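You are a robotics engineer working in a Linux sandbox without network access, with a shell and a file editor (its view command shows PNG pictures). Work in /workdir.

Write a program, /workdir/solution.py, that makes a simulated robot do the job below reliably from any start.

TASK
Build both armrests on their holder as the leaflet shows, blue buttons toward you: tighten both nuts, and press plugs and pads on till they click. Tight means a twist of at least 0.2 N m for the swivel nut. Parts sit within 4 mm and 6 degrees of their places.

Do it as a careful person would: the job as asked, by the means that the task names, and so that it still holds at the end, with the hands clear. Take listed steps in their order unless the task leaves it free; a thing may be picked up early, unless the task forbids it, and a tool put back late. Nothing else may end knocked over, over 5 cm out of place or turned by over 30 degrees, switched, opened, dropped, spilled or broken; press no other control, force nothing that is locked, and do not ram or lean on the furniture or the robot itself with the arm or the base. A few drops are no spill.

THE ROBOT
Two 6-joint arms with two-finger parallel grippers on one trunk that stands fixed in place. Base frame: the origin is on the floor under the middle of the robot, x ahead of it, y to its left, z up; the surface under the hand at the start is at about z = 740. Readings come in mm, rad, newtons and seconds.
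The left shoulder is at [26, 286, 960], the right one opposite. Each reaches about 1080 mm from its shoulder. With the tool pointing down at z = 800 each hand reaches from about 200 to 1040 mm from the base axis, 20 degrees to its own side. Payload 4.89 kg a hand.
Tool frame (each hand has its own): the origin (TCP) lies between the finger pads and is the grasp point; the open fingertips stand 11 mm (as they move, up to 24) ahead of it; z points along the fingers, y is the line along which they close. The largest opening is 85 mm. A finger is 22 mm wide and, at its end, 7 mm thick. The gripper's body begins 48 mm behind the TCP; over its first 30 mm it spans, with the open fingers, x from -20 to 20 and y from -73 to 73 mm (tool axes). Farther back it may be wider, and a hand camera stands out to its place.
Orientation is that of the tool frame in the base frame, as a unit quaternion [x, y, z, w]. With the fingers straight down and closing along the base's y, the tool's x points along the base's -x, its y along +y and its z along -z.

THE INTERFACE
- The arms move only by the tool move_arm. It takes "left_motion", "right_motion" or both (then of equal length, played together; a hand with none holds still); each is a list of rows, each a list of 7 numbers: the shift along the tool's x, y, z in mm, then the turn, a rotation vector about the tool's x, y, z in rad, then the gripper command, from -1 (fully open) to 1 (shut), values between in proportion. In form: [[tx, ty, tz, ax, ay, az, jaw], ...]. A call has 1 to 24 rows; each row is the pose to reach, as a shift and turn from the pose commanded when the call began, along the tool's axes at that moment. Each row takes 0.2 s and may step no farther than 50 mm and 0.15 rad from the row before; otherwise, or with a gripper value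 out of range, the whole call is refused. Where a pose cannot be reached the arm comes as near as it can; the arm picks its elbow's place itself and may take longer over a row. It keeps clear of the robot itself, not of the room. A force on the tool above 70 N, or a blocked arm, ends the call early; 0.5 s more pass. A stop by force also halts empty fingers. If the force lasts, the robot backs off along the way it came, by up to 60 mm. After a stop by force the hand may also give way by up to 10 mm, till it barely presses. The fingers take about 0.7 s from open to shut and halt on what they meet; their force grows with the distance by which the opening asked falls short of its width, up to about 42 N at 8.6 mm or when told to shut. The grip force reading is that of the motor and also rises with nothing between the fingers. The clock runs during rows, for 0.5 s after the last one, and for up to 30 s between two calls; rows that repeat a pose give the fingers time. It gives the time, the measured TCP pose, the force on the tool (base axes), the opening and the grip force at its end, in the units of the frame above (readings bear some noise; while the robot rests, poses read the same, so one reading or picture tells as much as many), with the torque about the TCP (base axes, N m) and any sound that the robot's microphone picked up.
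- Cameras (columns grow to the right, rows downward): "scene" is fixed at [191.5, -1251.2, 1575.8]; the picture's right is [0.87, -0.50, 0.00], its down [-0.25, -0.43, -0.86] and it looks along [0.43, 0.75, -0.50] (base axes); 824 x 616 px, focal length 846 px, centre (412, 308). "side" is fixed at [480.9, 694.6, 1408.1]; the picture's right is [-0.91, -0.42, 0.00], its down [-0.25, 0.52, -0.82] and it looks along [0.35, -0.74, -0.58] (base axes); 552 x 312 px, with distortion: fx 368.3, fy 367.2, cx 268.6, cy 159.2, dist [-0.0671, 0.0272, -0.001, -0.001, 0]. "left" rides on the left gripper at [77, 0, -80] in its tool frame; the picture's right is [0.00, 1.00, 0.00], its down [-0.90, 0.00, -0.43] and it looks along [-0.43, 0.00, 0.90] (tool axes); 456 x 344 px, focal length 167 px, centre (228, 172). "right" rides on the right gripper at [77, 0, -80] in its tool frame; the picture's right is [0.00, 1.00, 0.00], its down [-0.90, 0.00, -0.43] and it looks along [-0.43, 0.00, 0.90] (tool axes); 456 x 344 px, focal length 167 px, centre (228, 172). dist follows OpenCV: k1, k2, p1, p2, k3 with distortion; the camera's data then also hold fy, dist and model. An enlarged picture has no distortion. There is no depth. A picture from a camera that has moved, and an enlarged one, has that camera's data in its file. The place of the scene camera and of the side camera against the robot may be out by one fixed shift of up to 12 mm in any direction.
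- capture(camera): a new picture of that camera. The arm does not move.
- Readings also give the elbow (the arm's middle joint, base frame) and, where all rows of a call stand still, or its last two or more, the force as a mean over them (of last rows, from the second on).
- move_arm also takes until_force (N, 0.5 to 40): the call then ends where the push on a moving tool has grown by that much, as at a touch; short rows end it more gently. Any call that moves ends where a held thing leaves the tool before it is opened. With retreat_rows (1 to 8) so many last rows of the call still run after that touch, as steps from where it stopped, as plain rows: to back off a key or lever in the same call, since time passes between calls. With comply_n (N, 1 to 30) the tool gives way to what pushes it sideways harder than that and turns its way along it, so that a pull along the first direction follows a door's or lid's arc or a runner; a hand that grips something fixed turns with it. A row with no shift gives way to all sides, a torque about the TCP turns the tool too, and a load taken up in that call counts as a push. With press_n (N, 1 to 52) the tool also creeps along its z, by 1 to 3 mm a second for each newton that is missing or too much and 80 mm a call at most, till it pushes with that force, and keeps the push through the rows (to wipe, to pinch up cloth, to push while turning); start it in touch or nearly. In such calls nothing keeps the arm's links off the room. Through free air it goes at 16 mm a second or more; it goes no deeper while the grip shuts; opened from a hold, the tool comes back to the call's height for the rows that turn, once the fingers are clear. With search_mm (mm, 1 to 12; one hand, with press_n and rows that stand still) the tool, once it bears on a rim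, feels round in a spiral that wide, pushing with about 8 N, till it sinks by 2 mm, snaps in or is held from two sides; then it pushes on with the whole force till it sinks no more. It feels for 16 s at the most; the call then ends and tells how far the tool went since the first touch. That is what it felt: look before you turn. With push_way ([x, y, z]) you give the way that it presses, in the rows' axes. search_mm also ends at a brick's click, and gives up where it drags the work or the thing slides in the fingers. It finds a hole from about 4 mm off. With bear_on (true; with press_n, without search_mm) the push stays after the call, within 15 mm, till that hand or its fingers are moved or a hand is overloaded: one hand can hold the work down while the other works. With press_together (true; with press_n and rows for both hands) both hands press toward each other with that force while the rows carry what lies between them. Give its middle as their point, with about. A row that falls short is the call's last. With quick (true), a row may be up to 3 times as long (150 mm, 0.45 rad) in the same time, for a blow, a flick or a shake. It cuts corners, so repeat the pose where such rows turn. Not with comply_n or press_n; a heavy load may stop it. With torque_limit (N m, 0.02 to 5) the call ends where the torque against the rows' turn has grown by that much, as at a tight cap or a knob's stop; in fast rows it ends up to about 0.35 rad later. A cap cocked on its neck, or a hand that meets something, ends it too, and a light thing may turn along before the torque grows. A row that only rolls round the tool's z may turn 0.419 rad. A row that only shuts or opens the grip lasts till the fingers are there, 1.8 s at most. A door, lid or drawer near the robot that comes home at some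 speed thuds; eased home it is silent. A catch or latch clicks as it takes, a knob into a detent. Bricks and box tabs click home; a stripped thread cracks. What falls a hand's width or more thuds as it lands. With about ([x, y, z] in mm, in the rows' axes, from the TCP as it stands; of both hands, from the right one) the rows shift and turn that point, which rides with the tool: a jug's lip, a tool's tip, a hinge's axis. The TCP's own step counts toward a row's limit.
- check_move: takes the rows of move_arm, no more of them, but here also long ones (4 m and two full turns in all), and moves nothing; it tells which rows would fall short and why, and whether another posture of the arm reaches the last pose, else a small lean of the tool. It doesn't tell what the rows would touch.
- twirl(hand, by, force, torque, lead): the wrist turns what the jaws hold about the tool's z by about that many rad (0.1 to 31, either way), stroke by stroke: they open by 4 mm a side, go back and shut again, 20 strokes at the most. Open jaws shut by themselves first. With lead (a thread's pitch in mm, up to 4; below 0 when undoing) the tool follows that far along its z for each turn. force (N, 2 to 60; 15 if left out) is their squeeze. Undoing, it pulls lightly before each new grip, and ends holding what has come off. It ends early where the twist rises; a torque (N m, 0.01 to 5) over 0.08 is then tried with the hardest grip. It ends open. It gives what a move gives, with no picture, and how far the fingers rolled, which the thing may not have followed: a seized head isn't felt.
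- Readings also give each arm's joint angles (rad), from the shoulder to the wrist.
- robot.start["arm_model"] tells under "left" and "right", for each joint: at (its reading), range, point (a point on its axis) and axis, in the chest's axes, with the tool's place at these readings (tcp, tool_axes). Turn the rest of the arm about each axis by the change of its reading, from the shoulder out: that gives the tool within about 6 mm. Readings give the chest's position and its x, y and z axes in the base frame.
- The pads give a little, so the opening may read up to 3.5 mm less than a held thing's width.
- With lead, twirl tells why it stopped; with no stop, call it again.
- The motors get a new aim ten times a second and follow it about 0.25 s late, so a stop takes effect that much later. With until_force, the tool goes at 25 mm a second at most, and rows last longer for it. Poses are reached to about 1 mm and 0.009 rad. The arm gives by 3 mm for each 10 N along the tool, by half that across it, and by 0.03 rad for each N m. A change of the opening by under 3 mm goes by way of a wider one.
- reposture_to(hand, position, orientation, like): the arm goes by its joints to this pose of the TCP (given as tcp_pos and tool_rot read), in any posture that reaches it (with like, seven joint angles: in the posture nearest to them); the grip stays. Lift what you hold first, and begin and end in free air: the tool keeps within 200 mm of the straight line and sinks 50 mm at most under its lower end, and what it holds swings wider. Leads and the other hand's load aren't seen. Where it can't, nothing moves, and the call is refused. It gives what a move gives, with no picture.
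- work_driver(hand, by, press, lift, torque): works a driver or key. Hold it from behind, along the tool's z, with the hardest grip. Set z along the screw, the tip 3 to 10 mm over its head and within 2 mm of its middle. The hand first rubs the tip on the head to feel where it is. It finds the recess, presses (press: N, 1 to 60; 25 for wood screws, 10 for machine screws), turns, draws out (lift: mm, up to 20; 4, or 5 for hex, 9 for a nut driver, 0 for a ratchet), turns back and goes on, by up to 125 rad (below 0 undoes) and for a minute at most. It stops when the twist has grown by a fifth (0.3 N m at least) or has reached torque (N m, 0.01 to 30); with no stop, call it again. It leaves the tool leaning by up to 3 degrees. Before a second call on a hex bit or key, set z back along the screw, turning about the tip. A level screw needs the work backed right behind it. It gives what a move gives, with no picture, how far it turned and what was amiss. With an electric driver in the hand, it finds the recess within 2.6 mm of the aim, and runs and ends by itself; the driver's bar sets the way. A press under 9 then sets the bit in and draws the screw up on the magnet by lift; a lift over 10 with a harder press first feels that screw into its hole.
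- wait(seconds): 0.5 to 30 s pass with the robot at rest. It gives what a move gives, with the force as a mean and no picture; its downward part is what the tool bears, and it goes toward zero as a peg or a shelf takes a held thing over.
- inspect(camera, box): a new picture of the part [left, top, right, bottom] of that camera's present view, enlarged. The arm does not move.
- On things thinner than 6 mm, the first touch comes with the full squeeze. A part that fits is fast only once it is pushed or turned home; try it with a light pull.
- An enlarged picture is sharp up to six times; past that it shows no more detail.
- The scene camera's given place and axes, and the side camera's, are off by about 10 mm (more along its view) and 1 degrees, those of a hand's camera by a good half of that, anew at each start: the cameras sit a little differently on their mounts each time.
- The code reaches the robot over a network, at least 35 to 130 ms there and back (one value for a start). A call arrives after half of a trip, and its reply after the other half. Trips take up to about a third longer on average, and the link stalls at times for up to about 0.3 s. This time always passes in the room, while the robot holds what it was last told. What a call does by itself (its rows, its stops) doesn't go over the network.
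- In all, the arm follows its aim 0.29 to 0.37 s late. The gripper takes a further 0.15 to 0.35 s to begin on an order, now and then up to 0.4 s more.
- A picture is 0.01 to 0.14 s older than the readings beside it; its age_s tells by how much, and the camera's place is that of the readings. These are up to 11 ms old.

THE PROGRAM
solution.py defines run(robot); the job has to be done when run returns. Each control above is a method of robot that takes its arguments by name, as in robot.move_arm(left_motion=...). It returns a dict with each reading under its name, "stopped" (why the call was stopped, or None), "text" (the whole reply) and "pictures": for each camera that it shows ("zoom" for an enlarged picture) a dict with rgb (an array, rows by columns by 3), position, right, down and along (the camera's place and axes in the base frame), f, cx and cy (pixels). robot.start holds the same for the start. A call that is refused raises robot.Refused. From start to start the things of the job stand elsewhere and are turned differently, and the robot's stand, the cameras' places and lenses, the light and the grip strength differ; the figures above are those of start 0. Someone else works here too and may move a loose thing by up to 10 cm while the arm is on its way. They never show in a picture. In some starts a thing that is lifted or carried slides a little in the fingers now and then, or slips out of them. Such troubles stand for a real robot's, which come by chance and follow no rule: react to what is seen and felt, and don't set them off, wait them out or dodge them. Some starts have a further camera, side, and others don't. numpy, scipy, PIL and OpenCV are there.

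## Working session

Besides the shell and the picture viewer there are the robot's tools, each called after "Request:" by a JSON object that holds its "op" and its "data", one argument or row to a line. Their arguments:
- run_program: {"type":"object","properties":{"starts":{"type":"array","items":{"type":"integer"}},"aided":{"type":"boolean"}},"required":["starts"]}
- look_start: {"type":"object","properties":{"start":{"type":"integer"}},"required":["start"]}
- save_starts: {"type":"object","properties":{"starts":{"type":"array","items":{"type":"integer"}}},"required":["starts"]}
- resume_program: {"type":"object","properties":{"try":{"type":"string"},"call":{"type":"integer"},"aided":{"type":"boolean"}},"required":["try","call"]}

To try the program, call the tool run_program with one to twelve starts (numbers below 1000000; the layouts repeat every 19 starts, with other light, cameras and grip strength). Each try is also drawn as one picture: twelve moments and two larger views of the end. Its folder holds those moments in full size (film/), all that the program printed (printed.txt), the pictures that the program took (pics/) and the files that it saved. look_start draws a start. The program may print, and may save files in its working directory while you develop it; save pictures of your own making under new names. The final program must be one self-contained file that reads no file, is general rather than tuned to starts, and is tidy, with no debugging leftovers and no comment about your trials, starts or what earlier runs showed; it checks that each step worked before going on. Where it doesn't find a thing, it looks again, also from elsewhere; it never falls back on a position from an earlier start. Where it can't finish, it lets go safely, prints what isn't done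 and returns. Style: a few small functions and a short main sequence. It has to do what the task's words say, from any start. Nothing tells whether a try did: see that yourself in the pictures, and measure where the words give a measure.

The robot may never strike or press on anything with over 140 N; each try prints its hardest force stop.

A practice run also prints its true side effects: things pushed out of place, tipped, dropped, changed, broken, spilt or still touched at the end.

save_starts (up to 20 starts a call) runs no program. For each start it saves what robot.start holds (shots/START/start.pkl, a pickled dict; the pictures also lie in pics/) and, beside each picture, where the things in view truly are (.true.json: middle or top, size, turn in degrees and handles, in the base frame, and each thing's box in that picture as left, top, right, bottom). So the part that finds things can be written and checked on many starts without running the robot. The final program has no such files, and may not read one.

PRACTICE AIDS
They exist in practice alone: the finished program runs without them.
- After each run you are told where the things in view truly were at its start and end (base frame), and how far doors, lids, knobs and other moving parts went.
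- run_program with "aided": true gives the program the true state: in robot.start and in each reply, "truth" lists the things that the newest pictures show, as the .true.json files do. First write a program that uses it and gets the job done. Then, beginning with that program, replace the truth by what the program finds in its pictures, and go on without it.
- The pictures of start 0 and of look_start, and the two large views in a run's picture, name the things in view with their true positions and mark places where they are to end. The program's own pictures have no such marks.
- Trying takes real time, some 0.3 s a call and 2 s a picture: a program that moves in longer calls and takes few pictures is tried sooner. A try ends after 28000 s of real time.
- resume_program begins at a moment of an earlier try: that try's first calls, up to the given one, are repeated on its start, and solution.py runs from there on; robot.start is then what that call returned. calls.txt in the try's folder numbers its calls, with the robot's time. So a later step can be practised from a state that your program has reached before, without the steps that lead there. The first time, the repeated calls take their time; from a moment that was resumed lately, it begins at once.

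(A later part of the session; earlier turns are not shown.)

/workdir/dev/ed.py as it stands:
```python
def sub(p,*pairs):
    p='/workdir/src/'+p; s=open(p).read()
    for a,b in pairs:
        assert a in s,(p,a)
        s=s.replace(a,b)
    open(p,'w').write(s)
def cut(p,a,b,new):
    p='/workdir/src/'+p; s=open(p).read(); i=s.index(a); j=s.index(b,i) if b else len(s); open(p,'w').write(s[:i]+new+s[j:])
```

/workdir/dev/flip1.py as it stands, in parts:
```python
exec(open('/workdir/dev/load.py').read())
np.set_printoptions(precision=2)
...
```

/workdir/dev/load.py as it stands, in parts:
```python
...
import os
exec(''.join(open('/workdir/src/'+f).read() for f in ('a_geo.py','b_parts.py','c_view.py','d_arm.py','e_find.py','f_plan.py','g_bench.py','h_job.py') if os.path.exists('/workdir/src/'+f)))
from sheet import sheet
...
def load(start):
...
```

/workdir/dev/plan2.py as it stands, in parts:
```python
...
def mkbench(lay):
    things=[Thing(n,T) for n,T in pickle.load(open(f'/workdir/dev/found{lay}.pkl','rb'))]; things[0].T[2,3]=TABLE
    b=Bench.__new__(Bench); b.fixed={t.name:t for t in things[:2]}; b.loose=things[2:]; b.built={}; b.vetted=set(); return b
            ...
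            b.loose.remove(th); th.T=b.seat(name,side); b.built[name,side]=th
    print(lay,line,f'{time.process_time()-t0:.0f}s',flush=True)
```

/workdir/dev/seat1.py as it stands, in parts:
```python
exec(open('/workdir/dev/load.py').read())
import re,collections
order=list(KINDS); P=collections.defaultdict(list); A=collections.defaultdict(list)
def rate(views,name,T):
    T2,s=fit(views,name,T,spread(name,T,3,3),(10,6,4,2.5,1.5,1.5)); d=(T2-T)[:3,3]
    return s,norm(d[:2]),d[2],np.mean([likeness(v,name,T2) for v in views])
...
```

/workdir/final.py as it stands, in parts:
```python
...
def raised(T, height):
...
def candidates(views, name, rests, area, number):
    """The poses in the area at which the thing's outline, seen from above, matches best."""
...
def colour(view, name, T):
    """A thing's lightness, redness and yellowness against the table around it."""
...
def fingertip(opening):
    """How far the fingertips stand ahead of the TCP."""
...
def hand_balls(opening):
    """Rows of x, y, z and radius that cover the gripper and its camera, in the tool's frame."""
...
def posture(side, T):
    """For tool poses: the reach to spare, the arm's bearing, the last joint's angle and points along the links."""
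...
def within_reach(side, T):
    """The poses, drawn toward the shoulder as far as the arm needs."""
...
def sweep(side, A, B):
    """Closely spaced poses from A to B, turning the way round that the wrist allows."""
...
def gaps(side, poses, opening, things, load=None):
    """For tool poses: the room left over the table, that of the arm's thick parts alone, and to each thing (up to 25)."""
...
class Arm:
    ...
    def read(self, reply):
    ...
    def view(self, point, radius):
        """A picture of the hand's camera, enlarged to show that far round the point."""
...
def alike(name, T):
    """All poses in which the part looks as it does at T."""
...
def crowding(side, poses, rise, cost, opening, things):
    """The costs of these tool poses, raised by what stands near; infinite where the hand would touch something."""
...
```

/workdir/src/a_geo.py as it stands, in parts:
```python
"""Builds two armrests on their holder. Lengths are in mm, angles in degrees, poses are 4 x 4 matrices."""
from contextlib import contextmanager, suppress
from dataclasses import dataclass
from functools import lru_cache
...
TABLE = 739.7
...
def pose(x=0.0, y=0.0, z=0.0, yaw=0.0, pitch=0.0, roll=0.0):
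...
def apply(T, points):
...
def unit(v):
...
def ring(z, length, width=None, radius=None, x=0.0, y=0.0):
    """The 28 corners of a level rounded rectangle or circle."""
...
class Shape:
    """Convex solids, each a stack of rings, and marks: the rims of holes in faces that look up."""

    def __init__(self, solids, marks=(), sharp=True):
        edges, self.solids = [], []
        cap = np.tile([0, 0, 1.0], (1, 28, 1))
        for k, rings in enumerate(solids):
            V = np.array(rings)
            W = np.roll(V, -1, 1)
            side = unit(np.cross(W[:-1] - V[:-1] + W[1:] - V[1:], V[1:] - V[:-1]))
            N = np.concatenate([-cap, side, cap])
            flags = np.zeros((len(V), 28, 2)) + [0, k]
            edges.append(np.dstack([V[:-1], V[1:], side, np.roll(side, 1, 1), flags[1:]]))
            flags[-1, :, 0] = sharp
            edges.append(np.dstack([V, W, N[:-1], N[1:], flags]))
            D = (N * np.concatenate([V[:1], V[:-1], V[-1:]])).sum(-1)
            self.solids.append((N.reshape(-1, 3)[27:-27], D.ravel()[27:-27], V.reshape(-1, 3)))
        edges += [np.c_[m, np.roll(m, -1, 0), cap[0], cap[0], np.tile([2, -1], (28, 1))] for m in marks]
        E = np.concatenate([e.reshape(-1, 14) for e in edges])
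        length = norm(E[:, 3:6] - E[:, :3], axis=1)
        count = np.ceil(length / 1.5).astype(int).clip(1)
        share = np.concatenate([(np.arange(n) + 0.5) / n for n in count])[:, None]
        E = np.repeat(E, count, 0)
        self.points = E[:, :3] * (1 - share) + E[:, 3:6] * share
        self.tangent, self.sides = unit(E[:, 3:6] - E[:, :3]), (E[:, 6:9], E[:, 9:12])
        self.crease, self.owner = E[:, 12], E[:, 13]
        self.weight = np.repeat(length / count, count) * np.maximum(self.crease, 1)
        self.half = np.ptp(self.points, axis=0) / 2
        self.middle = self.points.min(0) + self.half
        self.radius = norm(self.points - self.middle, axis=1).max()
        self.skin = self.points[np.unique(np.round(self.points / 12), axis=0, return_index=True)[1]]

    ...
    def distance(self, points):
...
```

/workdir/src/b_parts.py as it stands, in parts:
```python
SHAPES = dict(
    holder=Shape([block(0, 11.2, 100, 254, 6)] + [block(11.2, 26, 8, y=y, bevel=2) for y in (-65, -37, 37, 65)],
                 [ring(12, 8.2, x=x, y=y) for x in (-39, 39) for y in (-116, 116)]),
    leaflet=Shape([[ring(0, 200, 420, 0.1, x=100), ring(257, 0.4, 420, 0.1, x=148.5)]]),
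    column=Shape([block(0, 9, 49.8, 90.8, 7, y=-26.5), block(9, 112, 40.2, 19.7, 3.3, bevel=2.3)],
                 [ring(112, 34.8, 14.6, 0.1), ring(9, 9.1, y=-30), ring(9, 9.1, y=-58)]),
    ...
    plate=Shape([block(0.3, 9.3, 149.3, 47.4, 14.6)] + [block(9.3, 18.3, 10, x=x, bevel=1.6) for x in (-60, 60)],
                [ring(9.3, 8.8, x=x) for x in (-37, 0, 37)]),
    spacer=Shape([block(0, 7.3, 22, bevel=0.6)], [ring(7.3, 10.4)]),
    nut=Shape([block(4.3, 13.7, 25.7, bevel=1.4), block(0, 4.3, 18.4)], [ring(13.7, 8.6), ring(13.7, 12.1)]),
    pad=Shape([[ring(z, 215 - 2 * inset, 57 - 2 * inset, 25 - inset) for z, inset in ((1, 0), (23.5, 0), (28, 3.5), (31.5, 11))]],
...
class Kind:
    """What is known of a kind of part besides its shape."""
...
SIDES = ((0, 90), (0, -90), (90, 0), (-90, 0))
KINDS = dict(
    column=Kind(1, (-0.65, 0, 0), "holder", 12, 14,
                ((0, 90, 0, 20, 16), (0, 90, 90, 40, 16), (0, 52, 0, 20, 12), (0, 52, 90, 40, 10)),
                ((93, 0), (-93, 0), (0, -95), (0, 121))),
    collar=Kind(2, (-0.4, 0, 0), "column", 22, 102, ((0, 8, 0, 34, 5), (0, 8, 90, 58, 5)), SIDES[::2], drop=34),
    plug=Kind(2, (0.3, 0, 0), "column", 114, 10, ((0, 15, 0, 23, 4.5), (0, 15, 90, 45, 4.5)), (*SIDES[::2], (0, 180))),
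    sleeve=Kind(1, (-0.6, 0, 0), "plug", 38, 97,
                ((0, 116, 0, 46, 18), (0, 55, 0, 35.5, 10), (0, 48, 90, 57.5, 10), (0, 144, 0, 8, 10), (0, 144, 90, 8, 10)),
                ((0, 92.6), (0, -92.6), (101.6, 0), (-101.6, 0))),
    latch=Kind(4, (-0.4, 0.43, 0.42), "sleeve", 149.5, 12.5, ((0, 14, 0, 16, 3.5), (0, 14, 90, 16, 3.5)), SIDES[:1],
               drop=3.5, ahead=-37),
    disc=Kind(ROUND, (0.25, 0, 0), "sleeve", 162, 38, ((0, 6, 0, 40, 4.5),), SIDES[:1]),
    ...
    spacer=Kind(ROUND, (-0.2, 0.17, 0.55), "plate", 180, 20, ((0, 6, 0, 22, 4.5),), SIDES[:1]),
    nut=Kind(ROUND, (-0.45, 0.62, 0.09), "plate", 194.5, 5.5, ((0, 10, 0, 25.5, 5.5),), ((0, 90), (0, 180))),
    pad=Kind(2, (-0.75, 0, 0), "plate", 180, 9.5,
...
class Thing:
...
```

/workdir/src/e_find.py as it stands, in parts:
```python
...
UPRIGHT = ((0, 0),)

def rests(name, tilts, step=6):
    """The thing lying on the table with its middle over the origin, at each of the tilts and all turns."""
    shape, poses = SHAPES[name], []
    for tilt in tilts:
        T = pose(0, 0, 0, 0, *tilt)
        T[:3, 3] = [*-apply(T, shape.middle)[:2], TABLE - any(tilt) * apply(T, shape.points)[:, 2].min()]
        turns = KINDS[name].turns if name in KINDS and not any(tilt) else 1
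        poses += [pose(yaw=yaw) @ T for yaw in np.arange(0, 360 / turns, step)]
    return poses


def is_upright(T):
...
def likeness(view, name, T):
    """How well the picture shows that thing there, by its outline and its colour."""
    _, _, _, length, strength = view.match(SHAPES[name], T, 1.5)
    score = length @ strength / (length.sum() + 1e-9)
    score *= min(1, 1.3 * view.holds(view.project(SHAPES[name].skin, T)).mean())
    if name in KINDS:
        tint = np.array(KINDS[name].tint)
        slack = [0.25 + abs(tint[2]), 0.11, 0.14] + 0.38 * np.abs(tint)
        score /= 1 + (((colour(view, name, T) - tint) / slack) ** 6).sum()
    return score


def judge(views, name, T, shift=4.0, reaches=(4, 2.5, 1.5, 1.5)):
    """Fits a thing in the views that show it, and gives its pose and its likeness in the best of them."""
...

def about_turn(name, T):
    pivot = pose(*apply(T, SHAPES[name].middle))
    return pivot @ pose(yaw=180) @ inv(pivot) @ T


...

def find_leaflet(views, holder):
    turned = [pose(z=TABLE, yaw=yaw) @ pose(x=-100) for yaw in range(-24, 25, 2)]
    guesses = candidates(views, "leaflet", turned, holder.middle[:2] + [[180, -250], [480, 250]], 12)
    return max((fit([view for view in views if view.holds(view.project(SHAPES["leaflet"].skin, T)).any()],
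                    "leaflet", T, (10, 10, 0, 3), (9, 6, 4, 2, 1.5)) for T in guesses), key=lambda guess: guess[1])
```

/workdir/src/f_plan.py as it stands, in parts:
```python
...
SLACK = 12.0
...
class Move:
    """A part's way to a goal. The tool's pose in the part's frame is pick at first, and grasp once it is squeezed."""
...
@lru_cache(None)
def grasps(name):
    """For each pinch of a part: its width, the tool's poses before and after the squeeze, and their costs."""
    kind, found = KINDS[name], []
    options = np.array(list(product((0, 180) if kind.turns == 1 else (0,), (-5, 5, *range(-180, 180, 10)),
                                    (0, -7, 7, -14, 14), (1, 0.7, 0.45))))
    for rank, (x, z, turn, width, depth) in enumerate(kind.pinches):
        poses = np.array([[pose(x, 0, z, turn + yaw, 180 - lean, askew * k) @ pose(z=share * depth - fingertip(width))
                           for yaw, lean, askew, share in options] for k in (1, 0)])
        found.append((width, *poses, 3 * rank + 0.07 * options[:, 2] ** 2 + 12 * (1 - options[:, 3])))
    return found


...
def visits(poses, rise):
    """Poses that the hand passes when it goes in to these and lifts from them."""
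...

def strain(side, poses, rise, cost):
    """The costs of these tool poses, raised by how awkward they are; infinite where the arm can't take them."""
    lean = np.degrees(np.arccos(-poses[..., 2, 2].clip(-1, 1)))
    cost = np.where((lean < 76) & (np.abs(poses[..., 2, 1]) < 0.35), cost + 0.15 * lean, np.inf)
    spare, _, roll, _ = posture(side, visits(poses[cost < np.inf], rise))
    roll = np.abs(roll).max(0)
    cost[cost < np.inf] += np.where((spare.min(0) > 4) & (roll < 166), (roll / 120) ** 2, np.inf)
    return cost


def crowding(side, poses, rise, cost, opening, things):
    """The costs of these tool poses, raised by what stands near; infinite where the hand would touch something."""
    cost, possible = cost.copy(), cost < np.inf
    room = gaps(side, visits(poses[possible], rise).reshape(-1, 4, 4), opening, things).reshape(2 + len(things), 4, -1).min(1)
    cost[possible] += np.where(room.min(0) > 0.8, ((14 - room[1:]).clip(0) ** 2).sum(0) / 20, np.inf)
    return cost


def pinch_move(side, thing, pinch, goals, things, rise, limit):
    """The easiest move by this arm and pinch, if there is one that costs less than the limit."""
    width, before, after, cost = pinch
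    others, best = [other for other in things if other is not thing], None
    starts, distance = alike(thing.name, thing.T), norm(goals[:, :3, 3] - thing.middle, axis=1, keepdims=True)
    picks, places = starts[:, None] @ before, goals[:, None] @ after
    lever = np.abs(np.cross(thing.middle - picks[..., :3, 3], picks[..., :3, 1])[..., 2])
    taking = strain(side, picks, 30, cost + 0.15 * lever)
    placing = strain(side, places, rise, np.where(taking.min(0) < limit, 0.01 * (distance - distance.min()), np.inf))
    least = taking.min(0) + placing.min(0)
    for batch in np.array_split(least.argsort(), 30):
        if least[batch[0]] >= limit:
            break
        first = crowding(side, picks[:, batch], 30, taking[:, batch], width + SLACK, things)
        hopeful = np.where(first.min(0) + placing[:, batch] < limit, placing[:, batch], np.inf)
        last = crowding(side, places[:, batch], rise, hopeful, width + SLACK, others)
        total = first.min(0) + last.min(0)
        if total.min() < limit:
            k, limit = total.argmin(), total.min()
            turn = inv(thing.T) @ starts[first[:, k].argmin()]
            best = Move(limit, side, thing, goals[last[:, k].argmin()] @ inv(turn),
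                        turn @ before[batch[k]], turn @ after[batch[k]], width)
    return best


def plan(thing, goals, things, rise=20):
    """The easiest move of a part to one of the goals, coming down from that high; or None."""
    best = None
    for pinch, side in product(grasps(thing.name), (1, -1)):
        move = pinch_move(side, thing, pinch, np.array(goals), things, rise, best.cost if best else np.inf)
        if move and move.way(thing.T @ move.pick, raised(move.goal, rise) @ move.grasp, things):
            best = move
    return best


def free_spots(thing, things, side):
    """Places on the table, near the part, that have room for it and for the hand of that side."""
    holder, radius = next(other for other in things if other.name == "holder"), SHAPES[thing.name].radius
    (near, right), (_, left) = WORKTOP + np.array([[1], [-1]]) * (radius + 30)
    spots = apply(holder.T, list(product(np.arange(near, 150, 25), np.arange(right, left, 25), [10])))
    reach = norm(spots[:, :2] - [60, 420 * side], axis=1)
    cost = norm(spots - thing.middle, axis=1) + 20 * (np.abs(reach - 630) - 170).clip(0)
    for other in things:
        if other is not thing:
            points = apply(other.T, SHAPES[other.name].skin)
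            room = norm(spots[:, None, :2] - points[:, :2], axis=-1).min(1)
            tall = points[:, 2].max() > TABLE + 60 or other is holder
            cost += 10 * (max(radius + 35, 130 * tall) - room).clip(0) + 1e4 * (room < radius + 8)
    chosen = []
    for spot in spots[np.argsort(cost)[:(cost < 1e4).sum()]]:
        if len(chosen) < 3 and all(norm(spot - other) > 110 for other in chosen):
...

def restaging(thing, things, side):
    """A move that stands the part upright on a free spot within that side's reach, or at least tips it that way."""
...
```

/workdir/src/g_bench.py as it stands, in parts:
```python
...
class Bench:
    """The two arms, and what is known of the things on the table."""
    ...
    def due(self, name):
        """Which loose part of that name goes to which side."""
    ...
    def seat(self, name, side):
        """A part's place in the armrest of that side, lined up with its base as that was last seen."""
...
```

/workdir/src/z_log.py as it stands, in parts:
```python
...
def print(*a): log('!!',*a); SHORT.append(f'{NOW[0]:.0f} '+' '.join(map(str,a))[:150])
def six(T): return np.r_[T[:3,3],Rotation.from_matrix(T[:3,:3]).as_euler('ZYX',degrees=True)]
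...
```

```bash
cd /workdir; cp -r src /tmp/src019; cat > /tmp/e.py <<'EOF'
exec(open('dev/ed.py').read())
sub('a_geo.py',
('"""Convex solids, each a stack of rings, and marks: the rims of holes in faces that look up."""',
 '"""Convex solids, each a stack of rings, and marks: the rims of holes in the underside and in faces that look up."""'),
('flags[-1, :, 0] = sharp','flags[0, :, 0], flags[-1, :, 0] = True, sharp'),
('''        edges += [np.c_[m, np.roll(m, -1, 0), cap[0], cap[0], np.tile([2, -1], (28, 1))] for m in marks]
''','''        for mark in marks:
            facing = cap[0] * np.sign(mark[0, 2] - 1)
            edges.append(np.c_[mark, np.roll(mark, -1, 0), facing, facing, np.tile([2, -1], (28, 1))])
        self.ledges = {mark[0, 2] for mark in marks if mark[0, 2] > 1}
'''),
('from contextlib import contextmanager, suppress\n','import re\nfrom collections import Counter\nfrom contextlib import contextmanager, suppress\n'))
sub('b_parts.py',
('[ring(9.3, 8.8, x=x) for x in (-37, 0, 37)]','[ring(z, 8.8, x=x) for x in (-37, 0, 37) for z in (0.3, 9.3)]'),
('[ring(13.7, 8.6), ring(13.7, 12.1)]','[ring(13.7, 8.6), ring(13.7, 12.1), ring(0, 8.6)]'),
('''    plug=Kind(2, (0.3, 0, 0), "column", 114, 10, ((0, 15, 0, 23, 4.5), (0, 15, 90, 45, 4.5)), (*SIDES[::2], (0, 180))),
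''','''    plug=Kind(2, (0.3, 0, 0), "column", 114, 10, ((0, 15, 0, 23, 4.5), (0, 15, 90, 45, 4.5), (0, 12, 90, 45, 2.5)),
              (*SIDES[::2], (0, 65), (61, 0), (0, 180))),
'''),
('''((0, 14, 0, 16, 3.5), (0, 14, 90, 16, 3.5)), SIDES[:1],
               drop=3.5, ahead=-37),''','''((0, 14, 0, 16, 3.5), (0, 14, 90, 16, 3.5)), SIDES[:1],
               drop=3.5, ahead=-37),'''),
('((0, 10, 0, 25.5, 5.5),), ((0, 90), (0, 180))','((0, 10, 0, 25.5, 5.5), (0, 7, 0, 25.5, 3)), ((0, 50), (0, 90), (0, 180))'),
)
sub('e_find.py',
('''        score /= 1 + (((colour(view, name, T) - tint) / slack) ** 6).sum()
''','''        off = colour(view, name, T) - tint
        off[0] *= off[0] < 0 or tint[0] < 0
        score /= 1 + ((off / slack) ** 6).sum()
'''),
('''def rests(name, tilts, step=6):
    """The thing lying on the table with its middle over the origin, at each of the tilts and all turns."""''',
'''def rests(name, tilts, step=6, floor=0.0):
    """The thing lying that high over the table with its middle over the origin, at each of the tilts and all turns."""'''),
('TABLE - any(tilt)','TABLE + floor - any(tilt)'))
cut('e_find.py','def about_turn','def find_leaflet','''def twins(name, T):
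    """Poses that are easily taken for this one: a tall part turned about, a flat part turned over."""
    pivot = pose(*SHAPES[name].solids[0][2].mean(0) if name in ("plate", "pad", "nut", "plug") else SHAPES[name].middle)
    if name in ("sleeve", "column"):
        pivot = pose(*apply(T, pivot[:3, 3]))
        return [pivot @ pose(yaw=180) @ inv(pivot) @ T]
    return [T @ pivot @ pose(roll=180) @ inv(pivot)] * ((0, 180) in KINDS[name].falls)


def sunk(name, T, things):
    """How deep a part at that pose would stick in the table or in other things."""
    skin = apply(T, SHAPES[name].skin)
    depths = [-np.percentile(SHAPES[other.name].distance(apply(inv(other.T), skin)), 10) for other in things]
    return max([TABLE - skin[:, 2].min(), *depths])


def in_sight(view, point, things):
    ray = point + np.linspace(15, 260, 50)[:, None] * unit(view.T[:3, 3] - point)
    return all(SHAPES[thing.name].distance(apply(inv(thing.T), ray)).min() > 0 for thing in things)


def search(views, name, tilts, area, floor=0.0):
    """The likely poses of a part, each with its likeness, the best first."""
    guesses = candidates(views, name, rests(name, tilts, 6 if len(tilts) == 1 else 10, floor), area, 8)
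    guesses += [twin for T in guesses[:3] for twin in twins(name, T) if abs(twin[2, 2] - T[2, 2]) < 0.1]
    return sorted((judge(views, name, T) for T in guesses), key=lambda guess: -guess[1])


''')
sub('f_plan.py',
('''def grasps(name):
    """For each pinch of a part: its width, the tool's poses before and after the squeeze, and their costs."""''',
'''def grasps(name, fallen):
    """For each pinch of a part: its width, the tool's poses before and after the squeeze, and their costs."""'''),
('''(0, -7, 7, -14, 14), (1, 0.7, 0.45))))''','''(0, -7, 7, -14, 14), (1, 0.7, 0.45), (0, -4, 4, -7, 7) if fallen else (0,))))'''),
('''@ pose(z=share * depth - fingertip(width))
                           for yaw, lean, askew, share in options] for k in (1, 0)])
        found.append((width, *poses, 3 * rank + 0.07 * options[:, 2] ** 2 + 12 * (1 - options[:, 3])))''',
'''@ pose(aside, 0, share * depth - fingertip(width))
                           for yaw, lean, askew, share, aside in options] for k in (1, 0)])
        found.append((width, *poses, 3 * rank + options[:, 2:] ** 2 @ [0.07, 0, 0.15] + 12 * (1 - options[:, 3])))'''),
('''    picks, places = starts[:, None] @ before, goals[:, None] @ after
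    lever = np.abs(np.cross(thing.middle - picks[..., :3, 3], picks[..., :3, 1])[..., 2])
    taking = strain(side, picks, 30, cost + 0.15 * lever)
    placing = strain(side, places, rise, np.where(taking.min(0) < limit, 0.01 * (distance - distance.min()), np.inf))
    least = taking.min(0) + placing.min(0)
    for batch in np.array_split(least.argsort(), 30):
        if least[batch[0]] >= limit:
            break
''','''    picks = starts[:, None] @ before
    lever = np.abs(np.cross(thing.middle - picks[..., :3, 3], picks[..., :3, 1])[..., 2])
    taking = strain(side, picks, 30, cost + 0.15 * lever)
    keep = taking.min(0) < limit
    before, after, picks, taking = before[keep], after[keep], picks[:, keep], taking[:, keep]
    places = goals[:, None] @ after
    placing = strain(side, places, rise, 0.01 * (distance - distance.min()))
    least = taking.min(0) + placing.min(0)
    for batch in np.array_split(least.argsort(), len(least) // 20 + 1):
        if not (least[batch] < limit).any():
            break
'''),
('''def plan(thing, goals, things, rise=20):
    """The easiest move of a part to one of the goals, coming down from that high; or None."""
    best = None
    for pinch, side in product(grasps(thing.name), (1, -1)):
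        move = pinch_move(side, thing, pinch, np.array(goals), things, rise, best.cost if best else np.inf)
''','''def plan(thing, goals, things, failures, rise=20):
    """The easiest move of a part to one of the goals, coming down from that high; or None. Grips that failed cost more."""
    best = None
    for (width, before, after, cost), side in product(grasps(thing.name, not is_upright(thing.T)), (1, -1)):
        pinch = width, before, after, cost + 10 * failures[thing.name, side, width]
        move = pinch_move(side, thing, pinch, np.array(goals), things, rise, best.cost if best else np.inf)
'''),
('''    cost = norm(spots - thing.middle, axis=1) + 20 *''','''    cost = np.abs(norm(spots - thing.middle, axis=1) - 100) + 20 *'''))
cut('f_plan.py','def restaging',None,'''def restaging(thing, things, failures, side):
    """A move to a free spot within that side's reach. It stands the part upright or, failing that, turns it as far
    that way as the hand can; the last few mm may be left for it to fall."""
    name, spots, around = thing.name, free_spots(thing, things, side), range(0, 360, 30)
    wishes = [(UPRIGHT, range(-60, 61, 30), 0), (UPRIGHT, around, 0)]
    if not is_upright(thing.T):
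        tilts = [angle for angle in (0, 45, 60, 75, 90) if angle == 0 or thing.T[2, 2] < -0.5]
        wishes += [({(angle, 0), (0, angle)}, around, floor) for angle in tilts for floor in (0, 4, 9) if angle or floor]
        wishes += [([np.degrees([-np.arcsin(thing.T[2, 0]), np.arctan2(*thing.T[2, 1:3])])], around, 1)]
    moves = (plan(thing, [spot @ pose(yaw=yaw) @ rest for spot, yaw, rest in product(spots, yaws, rests(name, tilts, 360, floor))],
                  things, failures) for tilts, yaws, floor in wishes if spots)
    return next(filter(None, moves), None)
''')
EOF
python /tmp/e.py; export OMP_NUM_THREADS=1 OPENBLAS_NUM_THREADS=1; python dev/flip1.py
cat > dev/plan3.py <<'EOF'
exec(open('/workdir/dev/load.py').read())
def lean(T): return round(np.degrees(np.arccos(-T[2,2].clip(-1,1))))
rng=np.random.default_rng(int(os.environ.get('S',0))); order=list(KINDS)
for name in sys.argv[1:]:
  for tilt in KINDS[name].falls:
    line=''; t0=time.process_time()
    for k in range(int(os.environ.get('N',4))):
        lay=rng.integers(19); side=rng.choice([-1,1])
        things=[Thing(n,T) for n,T in pickle.load(open(f'/workdir/dev/found{lay}.pkl','rb'))]; things[0].T[2,3]=TABLE
        b=Bench.__new__(Bench); b.fixed={t.name:t for t in things[:2]}; b.loose=[t for t in things[2:] if order.index(t.name)>=order.index(name)]; b.built={}
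        for n in order[:order.index(name)]:
            for s in (1,-1): b.built[n,s]=Thing(n,b.seat(n,s))
        th=b.due(name)[side]; p0=th.middle; p1=b.seat(name,side)[:3,3]; b.loose.remove(th)
        for _ in range(200):
            p=p0+(p1-p0)*rng.random()+rng.normal(0,50,3)
            th.T=pose(p[0],p[1],0,rng.random()*360)@rests(name,[tilt],360)[0]
            if all(SHAPES[o.name].distance(apply(inv(o.T)@th.T,SHAPES[name].skin)).min()>3 for o in b.things()): break
        b.loose.append(th); m=restaging(th,b.things(),Counter(),side)
        rel=(th.middle-things[0].middle)[:2].round().astype(int)
        line+=f' | {rel[0]},{rel[1]} '+(f'c{m.cost:.0f} w{m.width:.0f} L{lean(th.T@m.pick)}/{lean(m.goal@m.grasp)} t{np.degrees(np.arccos(m.goal[2,2].clip(-1,1))):.0f} d{apply(m.goal,SHAPES[name].points)[:,2].min()-TABLE:.0f}' if m else 'NONE')
    print(name,tilt,line,f'{time.process_time()-t0:.0f}s',flush=True)
EOF
(timeout 500 python dev/plan3.py latch nut plug spacer disc > /tmp/p1.txt 2>&1 &); timeout 500 python dev/plan3.py collar plate pad column sleeve; cat /tmp/p1.txt
```

```text
96 [781.6  129.85 749.59  10.78   0.74 -25.8 ] 0.453 peg 109 0.04 rest 874 0.5 sum 297.6 low -0.9184827536033708
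96 [780.92 133.98 758.22  10.79   0.75 154.18] 0.526 peg 0 0.0 rest 835 0.53 sum 314.1 low -0.9492636513589332
96 [781.61 129.84 749.69  10.8    0.57 -25.63] 0.45 peg 109 0.04 rest 874 0.5 sum 295.0 low -0.5875041896811126
96 [780.92 133.93 758.35  10.81   0.57 154.36] 0.524 peg 0 0.0 rest 834 0.52 sum 312.0 low -0.5805594685253936
104 [910.04 169.32 739.58 167.39   0.35  -0.69] 0.474 peg 112 0.43 rest 880 0.48 sum 321.4 low -0.4950718355888739
104 [909.99 169.2  749.15 167.34   0.52 179.  ] 0.476 peg 0 0.0 rest 841 0.48 sum 274.3 low -9.451743198212625
111 [877.86 -69.35 738.64  88.13  -0.01  -1.61] 0.475 peg 111 0.45 rest 880 0.48 sum 322.6 low -1.4326576549564152
111 [877.61 -69.36 748.26  88.06   0.01 178.76] 0.472 peg 0 0.0 rest 840 0.47 sum 270.0 low -9.818072799304105
collar (0, 90)  | 108,422 c32 w58 L30/60 t0 d0 | -75,257 c27 w58 L50/40 t0 d0 | -194,21 c28 w58 L50/40 t0 d0 | -10,-474 c44 w58 L31/60 t0 d0 7s
collar (90, 0)  | 86,-53 c40 w34 L20/70 t0 d9 | -87,-187 c24 w34 L70/20 t0 d0 | 83,-523 c13 w34 L20/20 t90 d1 | -120,278 c23 w34 L70/20 t0 d0 22s
plate (0, 180)  | 192,326 c46 w48 L60/75 t45 d4 | 81,-259 c46 w48 L60/75 t45 d4 | 22,270 c43 w48 L60/75 t45 d9 | 97,-184 c60 w48 L42/65 t75 d0 45s
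plate (0, 157)  | 134,373 c53 w48 L39/65 t75 d0 | 43,225 c53 w48 L39/65 t75 d-0 | 201,-261 c53 w48 L39/65 t75 d0 | 80,302 c56 w48 L30/75 t75 d0 79s
plate (0, 90)  | -101,118 c52 w10 L50/40 t0 d0 | 92,-158 c52 w10 L60/30 t0 d0 | 69,-255 c51 w10 L50/40 t0 d0 | -28,-247 c49 w10 L60/30 t0 d0 12s
pad (0, 180)  | 101,-49 NONE | -43,228 c42 w58 L60/75 t45 d-0 | -46,164 c58 w58 L60/75 t45 d0 | 47,204 c65 w58 L50/70 t60 d0 231s
pad (0, 90)  | 45,188 NONE | 87,184 NONE | -112,-203 NONE | 143,233 NONE 1s
column (93, 0)  | -212,-298 c25 w20 L23/70 t0 d0 | 264,387 c27 w20 L23/70 t0 d0 | -234,-141 c25 w20 L23/70 t0 d0 | 215,-425 c18 w20 L17/17 t93 d1 7s
column (-93, 0)  | -217,219 c25 w20 L23/70 t0 d0 | 104,323 c26 w20 L23/70 t0 d0 | -151,-534 c25 w20 L23/70 t0 d0 | 184,-299 c14 w20 L7/7 t93 d1 4s
column (0, -95)  | -24,267 c48 w40 L36/60 t0 d0 | 120,-450 c18 w40 L5/5 t95 d1 | 190,455 c30 w40 L35/60 t0 d0 | 277,315 c54 w40 L45/50 t0 d0 7s
column (0, 121)  | 165,82 c41 w40 L51/70 t0 d0 | -80,-450 c35 w40 L51/70 t0 d0 | 382,-320 NONE | -79,223 c38 w40 L61/60 t0 d0 6s
sleeve (0, 92.6)  | -27,-350 c30 w58 L43/50 t0 d0 | 76,-367 c30 w58 L33/60 t0 d0 | -14,-349 c29 w58 L43/50 t0 d0 | 284,-328 c23 w58 L17/17 t93 d1 6s
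sleeve (0, -92.6)  | -20,-454 c29 w58 L43/50 t0 d0 | 252,-398 c42 w58 L48/47 t93 d1 | -101,-344 c29 w58 L43/50 t0 d0 | 161,-343 c21 w58 L7/7 t93 d1 4s
sleeve (101.6, 0)  | -70,397 c26 w46 L72/30 t0 d0 | 184,396 c27 w46 L42/60 t0 d0 | -187,-184 c26 w46 L42/60 t0 d0 | 113,-463 c14 w36 L2/2 t102 d1 5s
sleeve (-101.6, 0)  | 120,491 c27 w36 L32/70 t0 d0 | 109,495 c28 w46 L42/60 t0 d-0 | -20,-270 c26 w36 L32/70 t0 d0 | 54,344 c27 w46 L42/60 t0 d0 5s
latch (0, 90)  | -130,97 c27 w16 L30/60 t0 d1 | 13,220 NONE | -7,137 c64 w16 L41/40 t90 d1 | -40,209 c33 w16 L12/10 t90 d1 67s
nut (0, 50)  | -163,250 c15 w26 L30/20 t0 d-0 | -94,249 c15 w26 L30/20 t0 d0 | 212,-301 c24 w26 L7/50 t0 d0 | -256,151 c15 w26 L30/20 t0 d0 11s
nut (0, 90)  | -78,114 NONE | 137,303 NONE | -46,-165 NONE | -176,186 c27 w26 L30/60 t0 d0 155s
```

```bash
cd /workdir; pkill -f plan3; cat > /tmp/e.py <<'EOF'
exec(open('dev/ed.py').read())
cut('f_plan.py','def strain','def crowding','''def strain(side, poses, rise, cost, opening):
    """The costs of these tool poses, raised by how awkward they are; infinite where the arm can't take them."""
    lean, balls = np.degrees(np.arccos(-poses[..., 2, 2].clip(-1, 1))), hand_balls(round(opening))
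    cost = np.where((lean < 76) & (np.abs(poses[..., 2, 1]) < 0.35), cost + 0.15 * lean, np.inf)
    up = poses[cost < np.inf][:, 2]
    cost[cost < np.inf] += np.where((up[:, :3] @ balls[:, :3].T - balls[:, 3]).min(1) + up[:, 3] > TABLE + 0.8, 0, np.inf)
    spare, _, roll, _ = posture(side, visits(poses[cost < np.inf], rise))
    roll = np.abs(roll).max(0)
    cost[cost < np.inf] += np.where((spare.min(0) > 4) & (roll < 166), (roll / 120) ** 2, np.inf)
    return cost


''')
sub('f_plan.py',('cost + 0.15 * lever)','cost + 0.15 * lever, width + SLACK)'),('0.01 * (distance - distance.min()))','0.01 * (distance - distance.min()), width + SLACK)'))
EOF
python /tmp/e.py; export OMP_NUM_THREADS=1 OPENBLAS_NUM_THREADS=1
cat > /tmp/dbg.py <<'EOF'
src=open('/workdir/dev/plan3.py').read().split('\n',1)
exec(src[0])
_pm=pinch_move; _way=Move.way
def pinch_move(side,thing,pinch,goals,*a):
    t=time.process_time(); m=_pm(side,thing,pinch,goals,*a)
    print('   ',side,pinch[0],len(goals),round(goals[0][2,2],2),m and round(m.cost),round(time.process_time()-t,1)) if m or time.process_time()-t>1 else 0
    return m
def way(self,*a):
    r=_way(self,*a); print('    way',bool(r)); return r
Move.way=way
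exec(src[1].replace('KINDS[name].falls','[eval(os.environ["T"])]'))
EOF
T="(0,90)" N=3 timeout 200 python /tmp/dbg.py nut | head -60
```

```text
    1 25.5 15 1.0 28 0.2
    way True
    1 25.5 15 1.0 30 0.1
    way True
nut (0, 90)  | -105,271 c28 w26 L30/60 t0 d0 | 138,106 c30 w26 L30/60 t0 d0 | 69,34 NONE 7s
```

```bash
cd /workdir; export OMP_NUM_THREADS=1 OPENBLAS_NUM_THREADS=1; (N=7 timeout 400 python dev/plan3.py latch nut plug > /tmp/p1.txt 2>&1 &); N=7 timeout 400 python dev/plan3.py spacer disc plate pad; sleep 5; cat /tmp/p1.txt
```

```text
spacer (0, 90)  | -191,-89 NONE | -73,255 c47 w22 L29/60 t0 d4 | -18,138 NONE | -100,372 c28 w22 L50/40 t0 d4 | -117,-104 NONE | -86,-52 NONE | -105,-56 NONE 9s
disc (0, 90)  | -232,234 c28 w40 L60/30 t0 d0 | -44,331 c30 w40 L50/40 t0 d0 | 110,-136 NONE | 24,166 NONE | 27,434 c37 w40 L33/60 t0 d9 | -109,261 c29 w40 L60/30 t0 d0 | -63,-180 NONE 22s
plate (0, 180)  | 81,-259 c46 w48 L60/75 t45 d4 | 22,270 c43 w48 L60/75 t45 d9 | 97,-184 c60 w48 L42/65 t75 d0 | 134,373 c45 w48 L60/75 t45 d4 | 43,225 c45 w48 L60/75 t45 d4 | 201,-261 c49 w48 L50/70 t60 d0 | -12,247 NONE 22s
plate (0, 157)  | -126,-257 c52 w48 L39/65 t75 d-0 | 98,221 c53 w48 L39/65 t75 d-0 | 101,-51 NONE | 113,282 c54 w48 L30/75 t75 d0 | 33,276 c52 w48 L39/65 t75 d0 | 130,-287 NONE | -43,214 c65 w48 L30/75 t75 d-0 13s
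plate (0, 90)  | -16,203 c49 w10 L60/30 t0 d0 | 36,281 c50 w10 L60/30 t0 d0 | -191,-354 c49 w10 L60/30 t0 d0 | 166,255 NONE | -86,-289 c52 w10 L50/40 t0 d0 | 186,328 NONE | 55,-239 c52 w10 L50/40 t0 d0 16s
pad (0, 180)  | 40,233 c33 w58 L50/70 t60 d0 | -59,-161 c41 w58 L60/75 t45 d0 | 135,-55 NONE | 103,119 c29 w58 L50/70 t60 d0 | -15,263 c43 w58 L60/75 t45 d0 | -45,-225 c42 w58 L60/75 t45 d0 | 61,-214 c41 w58 L60/75 t45 d0 101s
pad (0, 90)  | 67,124 NONE | 78,-190 NONE | 72,-162 NONE | 99,-159 NONE | 114,223 NONE | 80,-138 NONE | -77,47 NONE 1s
latch (0, 90)  | -130,97 c27 w16 L30/60 t0 d1 | 13,220 NONE | -7,137 c64 w16 L41/40 t90 d1 | -40,209 c33 w16 L12/10 t90 d1 | -188,85 c29 w16 L30/60 t0 d1 | -62,109 NONE | -116,-163 c10 w16 L0/0 t90 d1 16s
nut (0, 50)  | -70,-213 c16 w26 L30/20 t0 d0 | -77,-205 c15 w26 L30/20 t0 d0 | 2,160 c31 w26 L21/60 t0 d0 | 186,-299 c17 w26 L0/50 t0 d0 | 5,-163 c15 w26 L30/20 t0 d0 | -24,-160 c43 w26 L21/50 t0 d0 | 140,-364 c15 w26 L30/20 t0 d0 16s
nut (0, 90)  | 119,-92 NONE | 110,217 NONE | -55,-235 c38 w26 L31/60 t0 d0 | 67,-255 c29 w26 L30/60 t0 d0 | -31,363 c28 w26 L30/60 t0 d0 | -69,207 c30 w26 L30/60 t0 d0 | 31,-178 c28 w26 L30/60 t0 d0 9s
nut (0, 180)  | -91,-324 c34 w26 L60/45 t75 d4 | -106,267 c34 w26 L60/45 t75 d4 | -107,-53 c34 w26 L60/45 t75 d4 | -135,179 c34 w26 L60/45 t75 d4 | 200,-352 c34 w26 L60/45 t75 d4 | -45,-292 c34 w26 L60/45 t75 d4 | -98,78 c35 w26 L60/45 t75 d4 30s
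plug (0, 90)  | 75,-59 c20 w45 L0/0 t90 d1 | -41,159 c31 w45 L30/60 t0 d0 | 81,-337 NONE | -72,-224 c40 w45 L31/60 t0 d0 | -60,211 c51 w45 L33/60 t0 d4 | 77,202 c27 w45 L0/0 t90 d1 | -75,-162 c32 w45 L40/50 t0 d0 25s
plug (90, 0)  | 73,-130 c9 w23 L0/0 t90 d1 | -110,-132 c27 w23 L31/60 t0 d0 | -56,368 c21 w23 L30/60 t0 d0 | 65,-337 c22 w23 L40/50 t0 d-0 | 139,405 c28 w23 L41/50 t0 d0 | 129,214 c9 w23 L0/0 t90 d1 | -106,462 c21 w23 L30/60 t0 d0 12s
plug (0, 65)  | 144,-41 c39 w45 L15/60 t0 d0 | -66,173 c21 w45 L5/60 t0 d0 | 117,35 c20 w45 L5/60 t0 d0 | -143,120 c19 w45 L5/60 t0 d0 | -115,228 c19 w45 L5/60 t0 d0 | 8,228 c19 w45 L5/60 t0 d0 | 109,113 c48 w45 L17/50 t0 d0 8s
plug (61, 0)  | -113,-135 c16 w23 L1/60 t0 d0 | -39,386 c22 w23 L61/0 t0 d0 | -73,59 c18 w23 L1/60 t0 d0 | -177,-247 c15 w23 L1/60 t0 d0 | 84,320 c24 w23 L11/50 t0 d0 | -98,-272 c16 w23 L21/40 t0 d0 | -139,45 c15 w23 L1/60 t0 d0 7s
plug (0, 180)  | 65,129 c27 w45 L10/10 t180 d1 | -190,-132 c38 w45 L40/65 t75 d4 | -91,-55 c31 w45 L40/65 t75 d4 | 84,-12 c50 w23 L50/55 t75 d9 | -171,-132 c31 w45 L40/65 t75 d4 | 108,-61 c37 w23 L40/50 t90 d0 | 3,275 c32 w45 L40/65 t75 d4 16s
```

```bash
cd /workdir; export OMP_NUM_THREADS=1 OPENBLAS_NUM_THREADS=1; cat >> /tmp/dbg.py <<'EOF'
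print(six(th.T),[(o.name,round(norm((o.middle-th.middle)[:2]))) for o in b.things() if norm((o.middle-th.middle)[:2])<170], free_spots(th,b.things(),side)[0][:2,3])
for side in (1,-1):
  for width,before,after,cost in grasps(name,True):
    picks=alike(name,th.T)[:,None]@before
    t=strain(side,picks,30,cost+np.zeros(picks.shape[:2]),width+SLACK); c=crowding(side,picks,30,t,width+SLACK,b.things())
    print(side,width,(t<np.inf).sum(),(c<np.inf).sum(),c.min())
EOF
T="(0,90)" N=1 timeout 200 python /tmp/dbg.py spacer | head -60; T="(0,90)" N=3 timeout 200 python /tmp/dbg.py nut | tail -6;  T="(0,90)" N=2 timeout 200 python /tmp/dbg.py latch | tail -6
```

```text
    -1 22 36 1.0 37 0.3
    way False
    -1 22 36 1.0 30 0.4
    way False
spacer (0, 90)  | -191,-89 NONE 3s
[ 605.5 -147.5  750.7   63.2    0.    90. ] [('spacer', 0), ('latch', 155)] [ 506.8 -144.6]
1 22 952 933 5.433224790464366
-1 22 2016 1650 5.539413466748757
nut (0, 90)  | -105,271 c28 w26 L30/60 t0 d0 | 138,106 c30 w26 L30/60 t0 d0 | 69,34 NONE 9s
[ 873.    17.4  752.5 -146.1    0.    90. ] [('holder', 77), ('pad', 157), ('nut', 0), ('column', 77), ('column', 123), ('collar', 92), ('collar', 146), ('plug', 92), ('plug', 146), ('sleeve', 92), ('sleeve', 146), ('latch', 122), ('latch', 167), ('disc', 92), ('disc', 146), ('plate', 92), ('plate', 146), ('spacer', 92), ('spacer', 146)] [757.8 257.7]
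1 25.5 1329 0 inf
1 25.5 1616 0 inf
-1 25.5 816 0 inf
-1 25.5 1037 0 inf
latch (0, 90)  | -130,97 c27 w16 L30/60 t0 d1 | 13,220 NONE 4s
[753.5 119.6 747.5  44.7   0.   90. ] [('pad', 45), ('plate', 159), ('nut', 169), ('latch', 0), ('column', 152), ('collar', 125), ('plug', 125), ('sleeve', 125)] [762.3 211.8]
1 16 439 0 inf
1 16 439 0 inf
-1 16 336 0 inf
-1 16 336 0 inf
```

```bash
cd /workdir; export OMP_NUM_THREADS=1 OPENBLAS_NUM_THREADS=1; cat > /tmp/dbg2.py <<'EOF'
src=open('/workdir/dev/plan3.py').read().split('\n',1)
exec(src[0])
_way=Move.way
def way(self,A,B,things):
    r=_way(self,A,B,things)
    if not r:
        others=[o for o in things if o is not self.thing]; load=apply(inv(self.grasp),SHAPES[self.thing.name].skin); names=['table','thick']+[o.name for o in others]
        print(six(A),six(B),[round(float(posture(self.side,T)[k])) for T in (A,B) for k in (0,1,2)])
        for low in (A,B):
            for rise in (25,100,240):
                room=gaps(self.side,sweep(self.side,low,within_reach(self.side,raised(low,rise))),self.width,others,load); k=(room-np.minimum(room[:,:1],4)).min(1).argmin(); print('  ',rise,names[k],room[k][:8])
        for rise in (100,240):
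            room=gaps(self.side,sweep(self.side,raised(A,rise),raised(B,rise)),self.width,others,load); k=room.min(1).argmin(); print('  across',rise,names[k],room[k].min())
    return r
Move.way=way
exec(src[1].replace('KINDS[name].falls','[eval(os.environ["T"])]'))
EOF
T="(0,90)" N=1 timeout 200 python /tmp/dbg2.py spacer | head -60
```

```text
[ 624.9 -160.3  765.2  153.2  -60.   173. ] [ 494.1 -151.9  786.9 -150.    30.   180. ] [136, 0, 15, 539, 12, -16]
   25 table [ 1.2  9.5 17.8 26.2]
   100 plate [25.  25.  25.  23.5 17.  12.1  7.3  5.9]
   240 plate [25.  25.  25.  22.9 16.4 11.5  6.3  5.9]
   25 table [20.4 28.7 37.1 45.4]
   100 table [20.4 31.5 42.6 53.7 64.9 76.  87.1 98.2]
   240 table [ 20.4  31.8  43.3  54.7  66.1  77.6  89.  100.4]
  across 100 plate -1.0074588692953768
  across 240 holder 25.0
[ 624.3 -157.   764.   153.2  -60.  -180. ] [ 495.2 -151.2  789.8 -150.    30.   180. ] [114, 3, 16, 538, 12, -16]
   25 table [ 1.4  9.8 18.1 26.4]
   100 plate [23.3 23.4 16.5 10.3  3.1 -3.9 -8.5 -9.1]
   240 plate [23.3 23.4 16.1  9.9  2.2 -4.7 -9.  -9.1]
   25 table [23.3 31.6 39.9 48.3]
   100 table [ 23.3  34.4  45.5  56.6  67.7  78.8  89.9 101. ]
   240 table [ 23.3  34.7  46.1  57.6  69.   80.4  91.8 103.3]
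  across 100 plate -12.561527780027845
  across 240 holder 25.0
spacer (0, 90)  | -191,-89 NONE 3s
```

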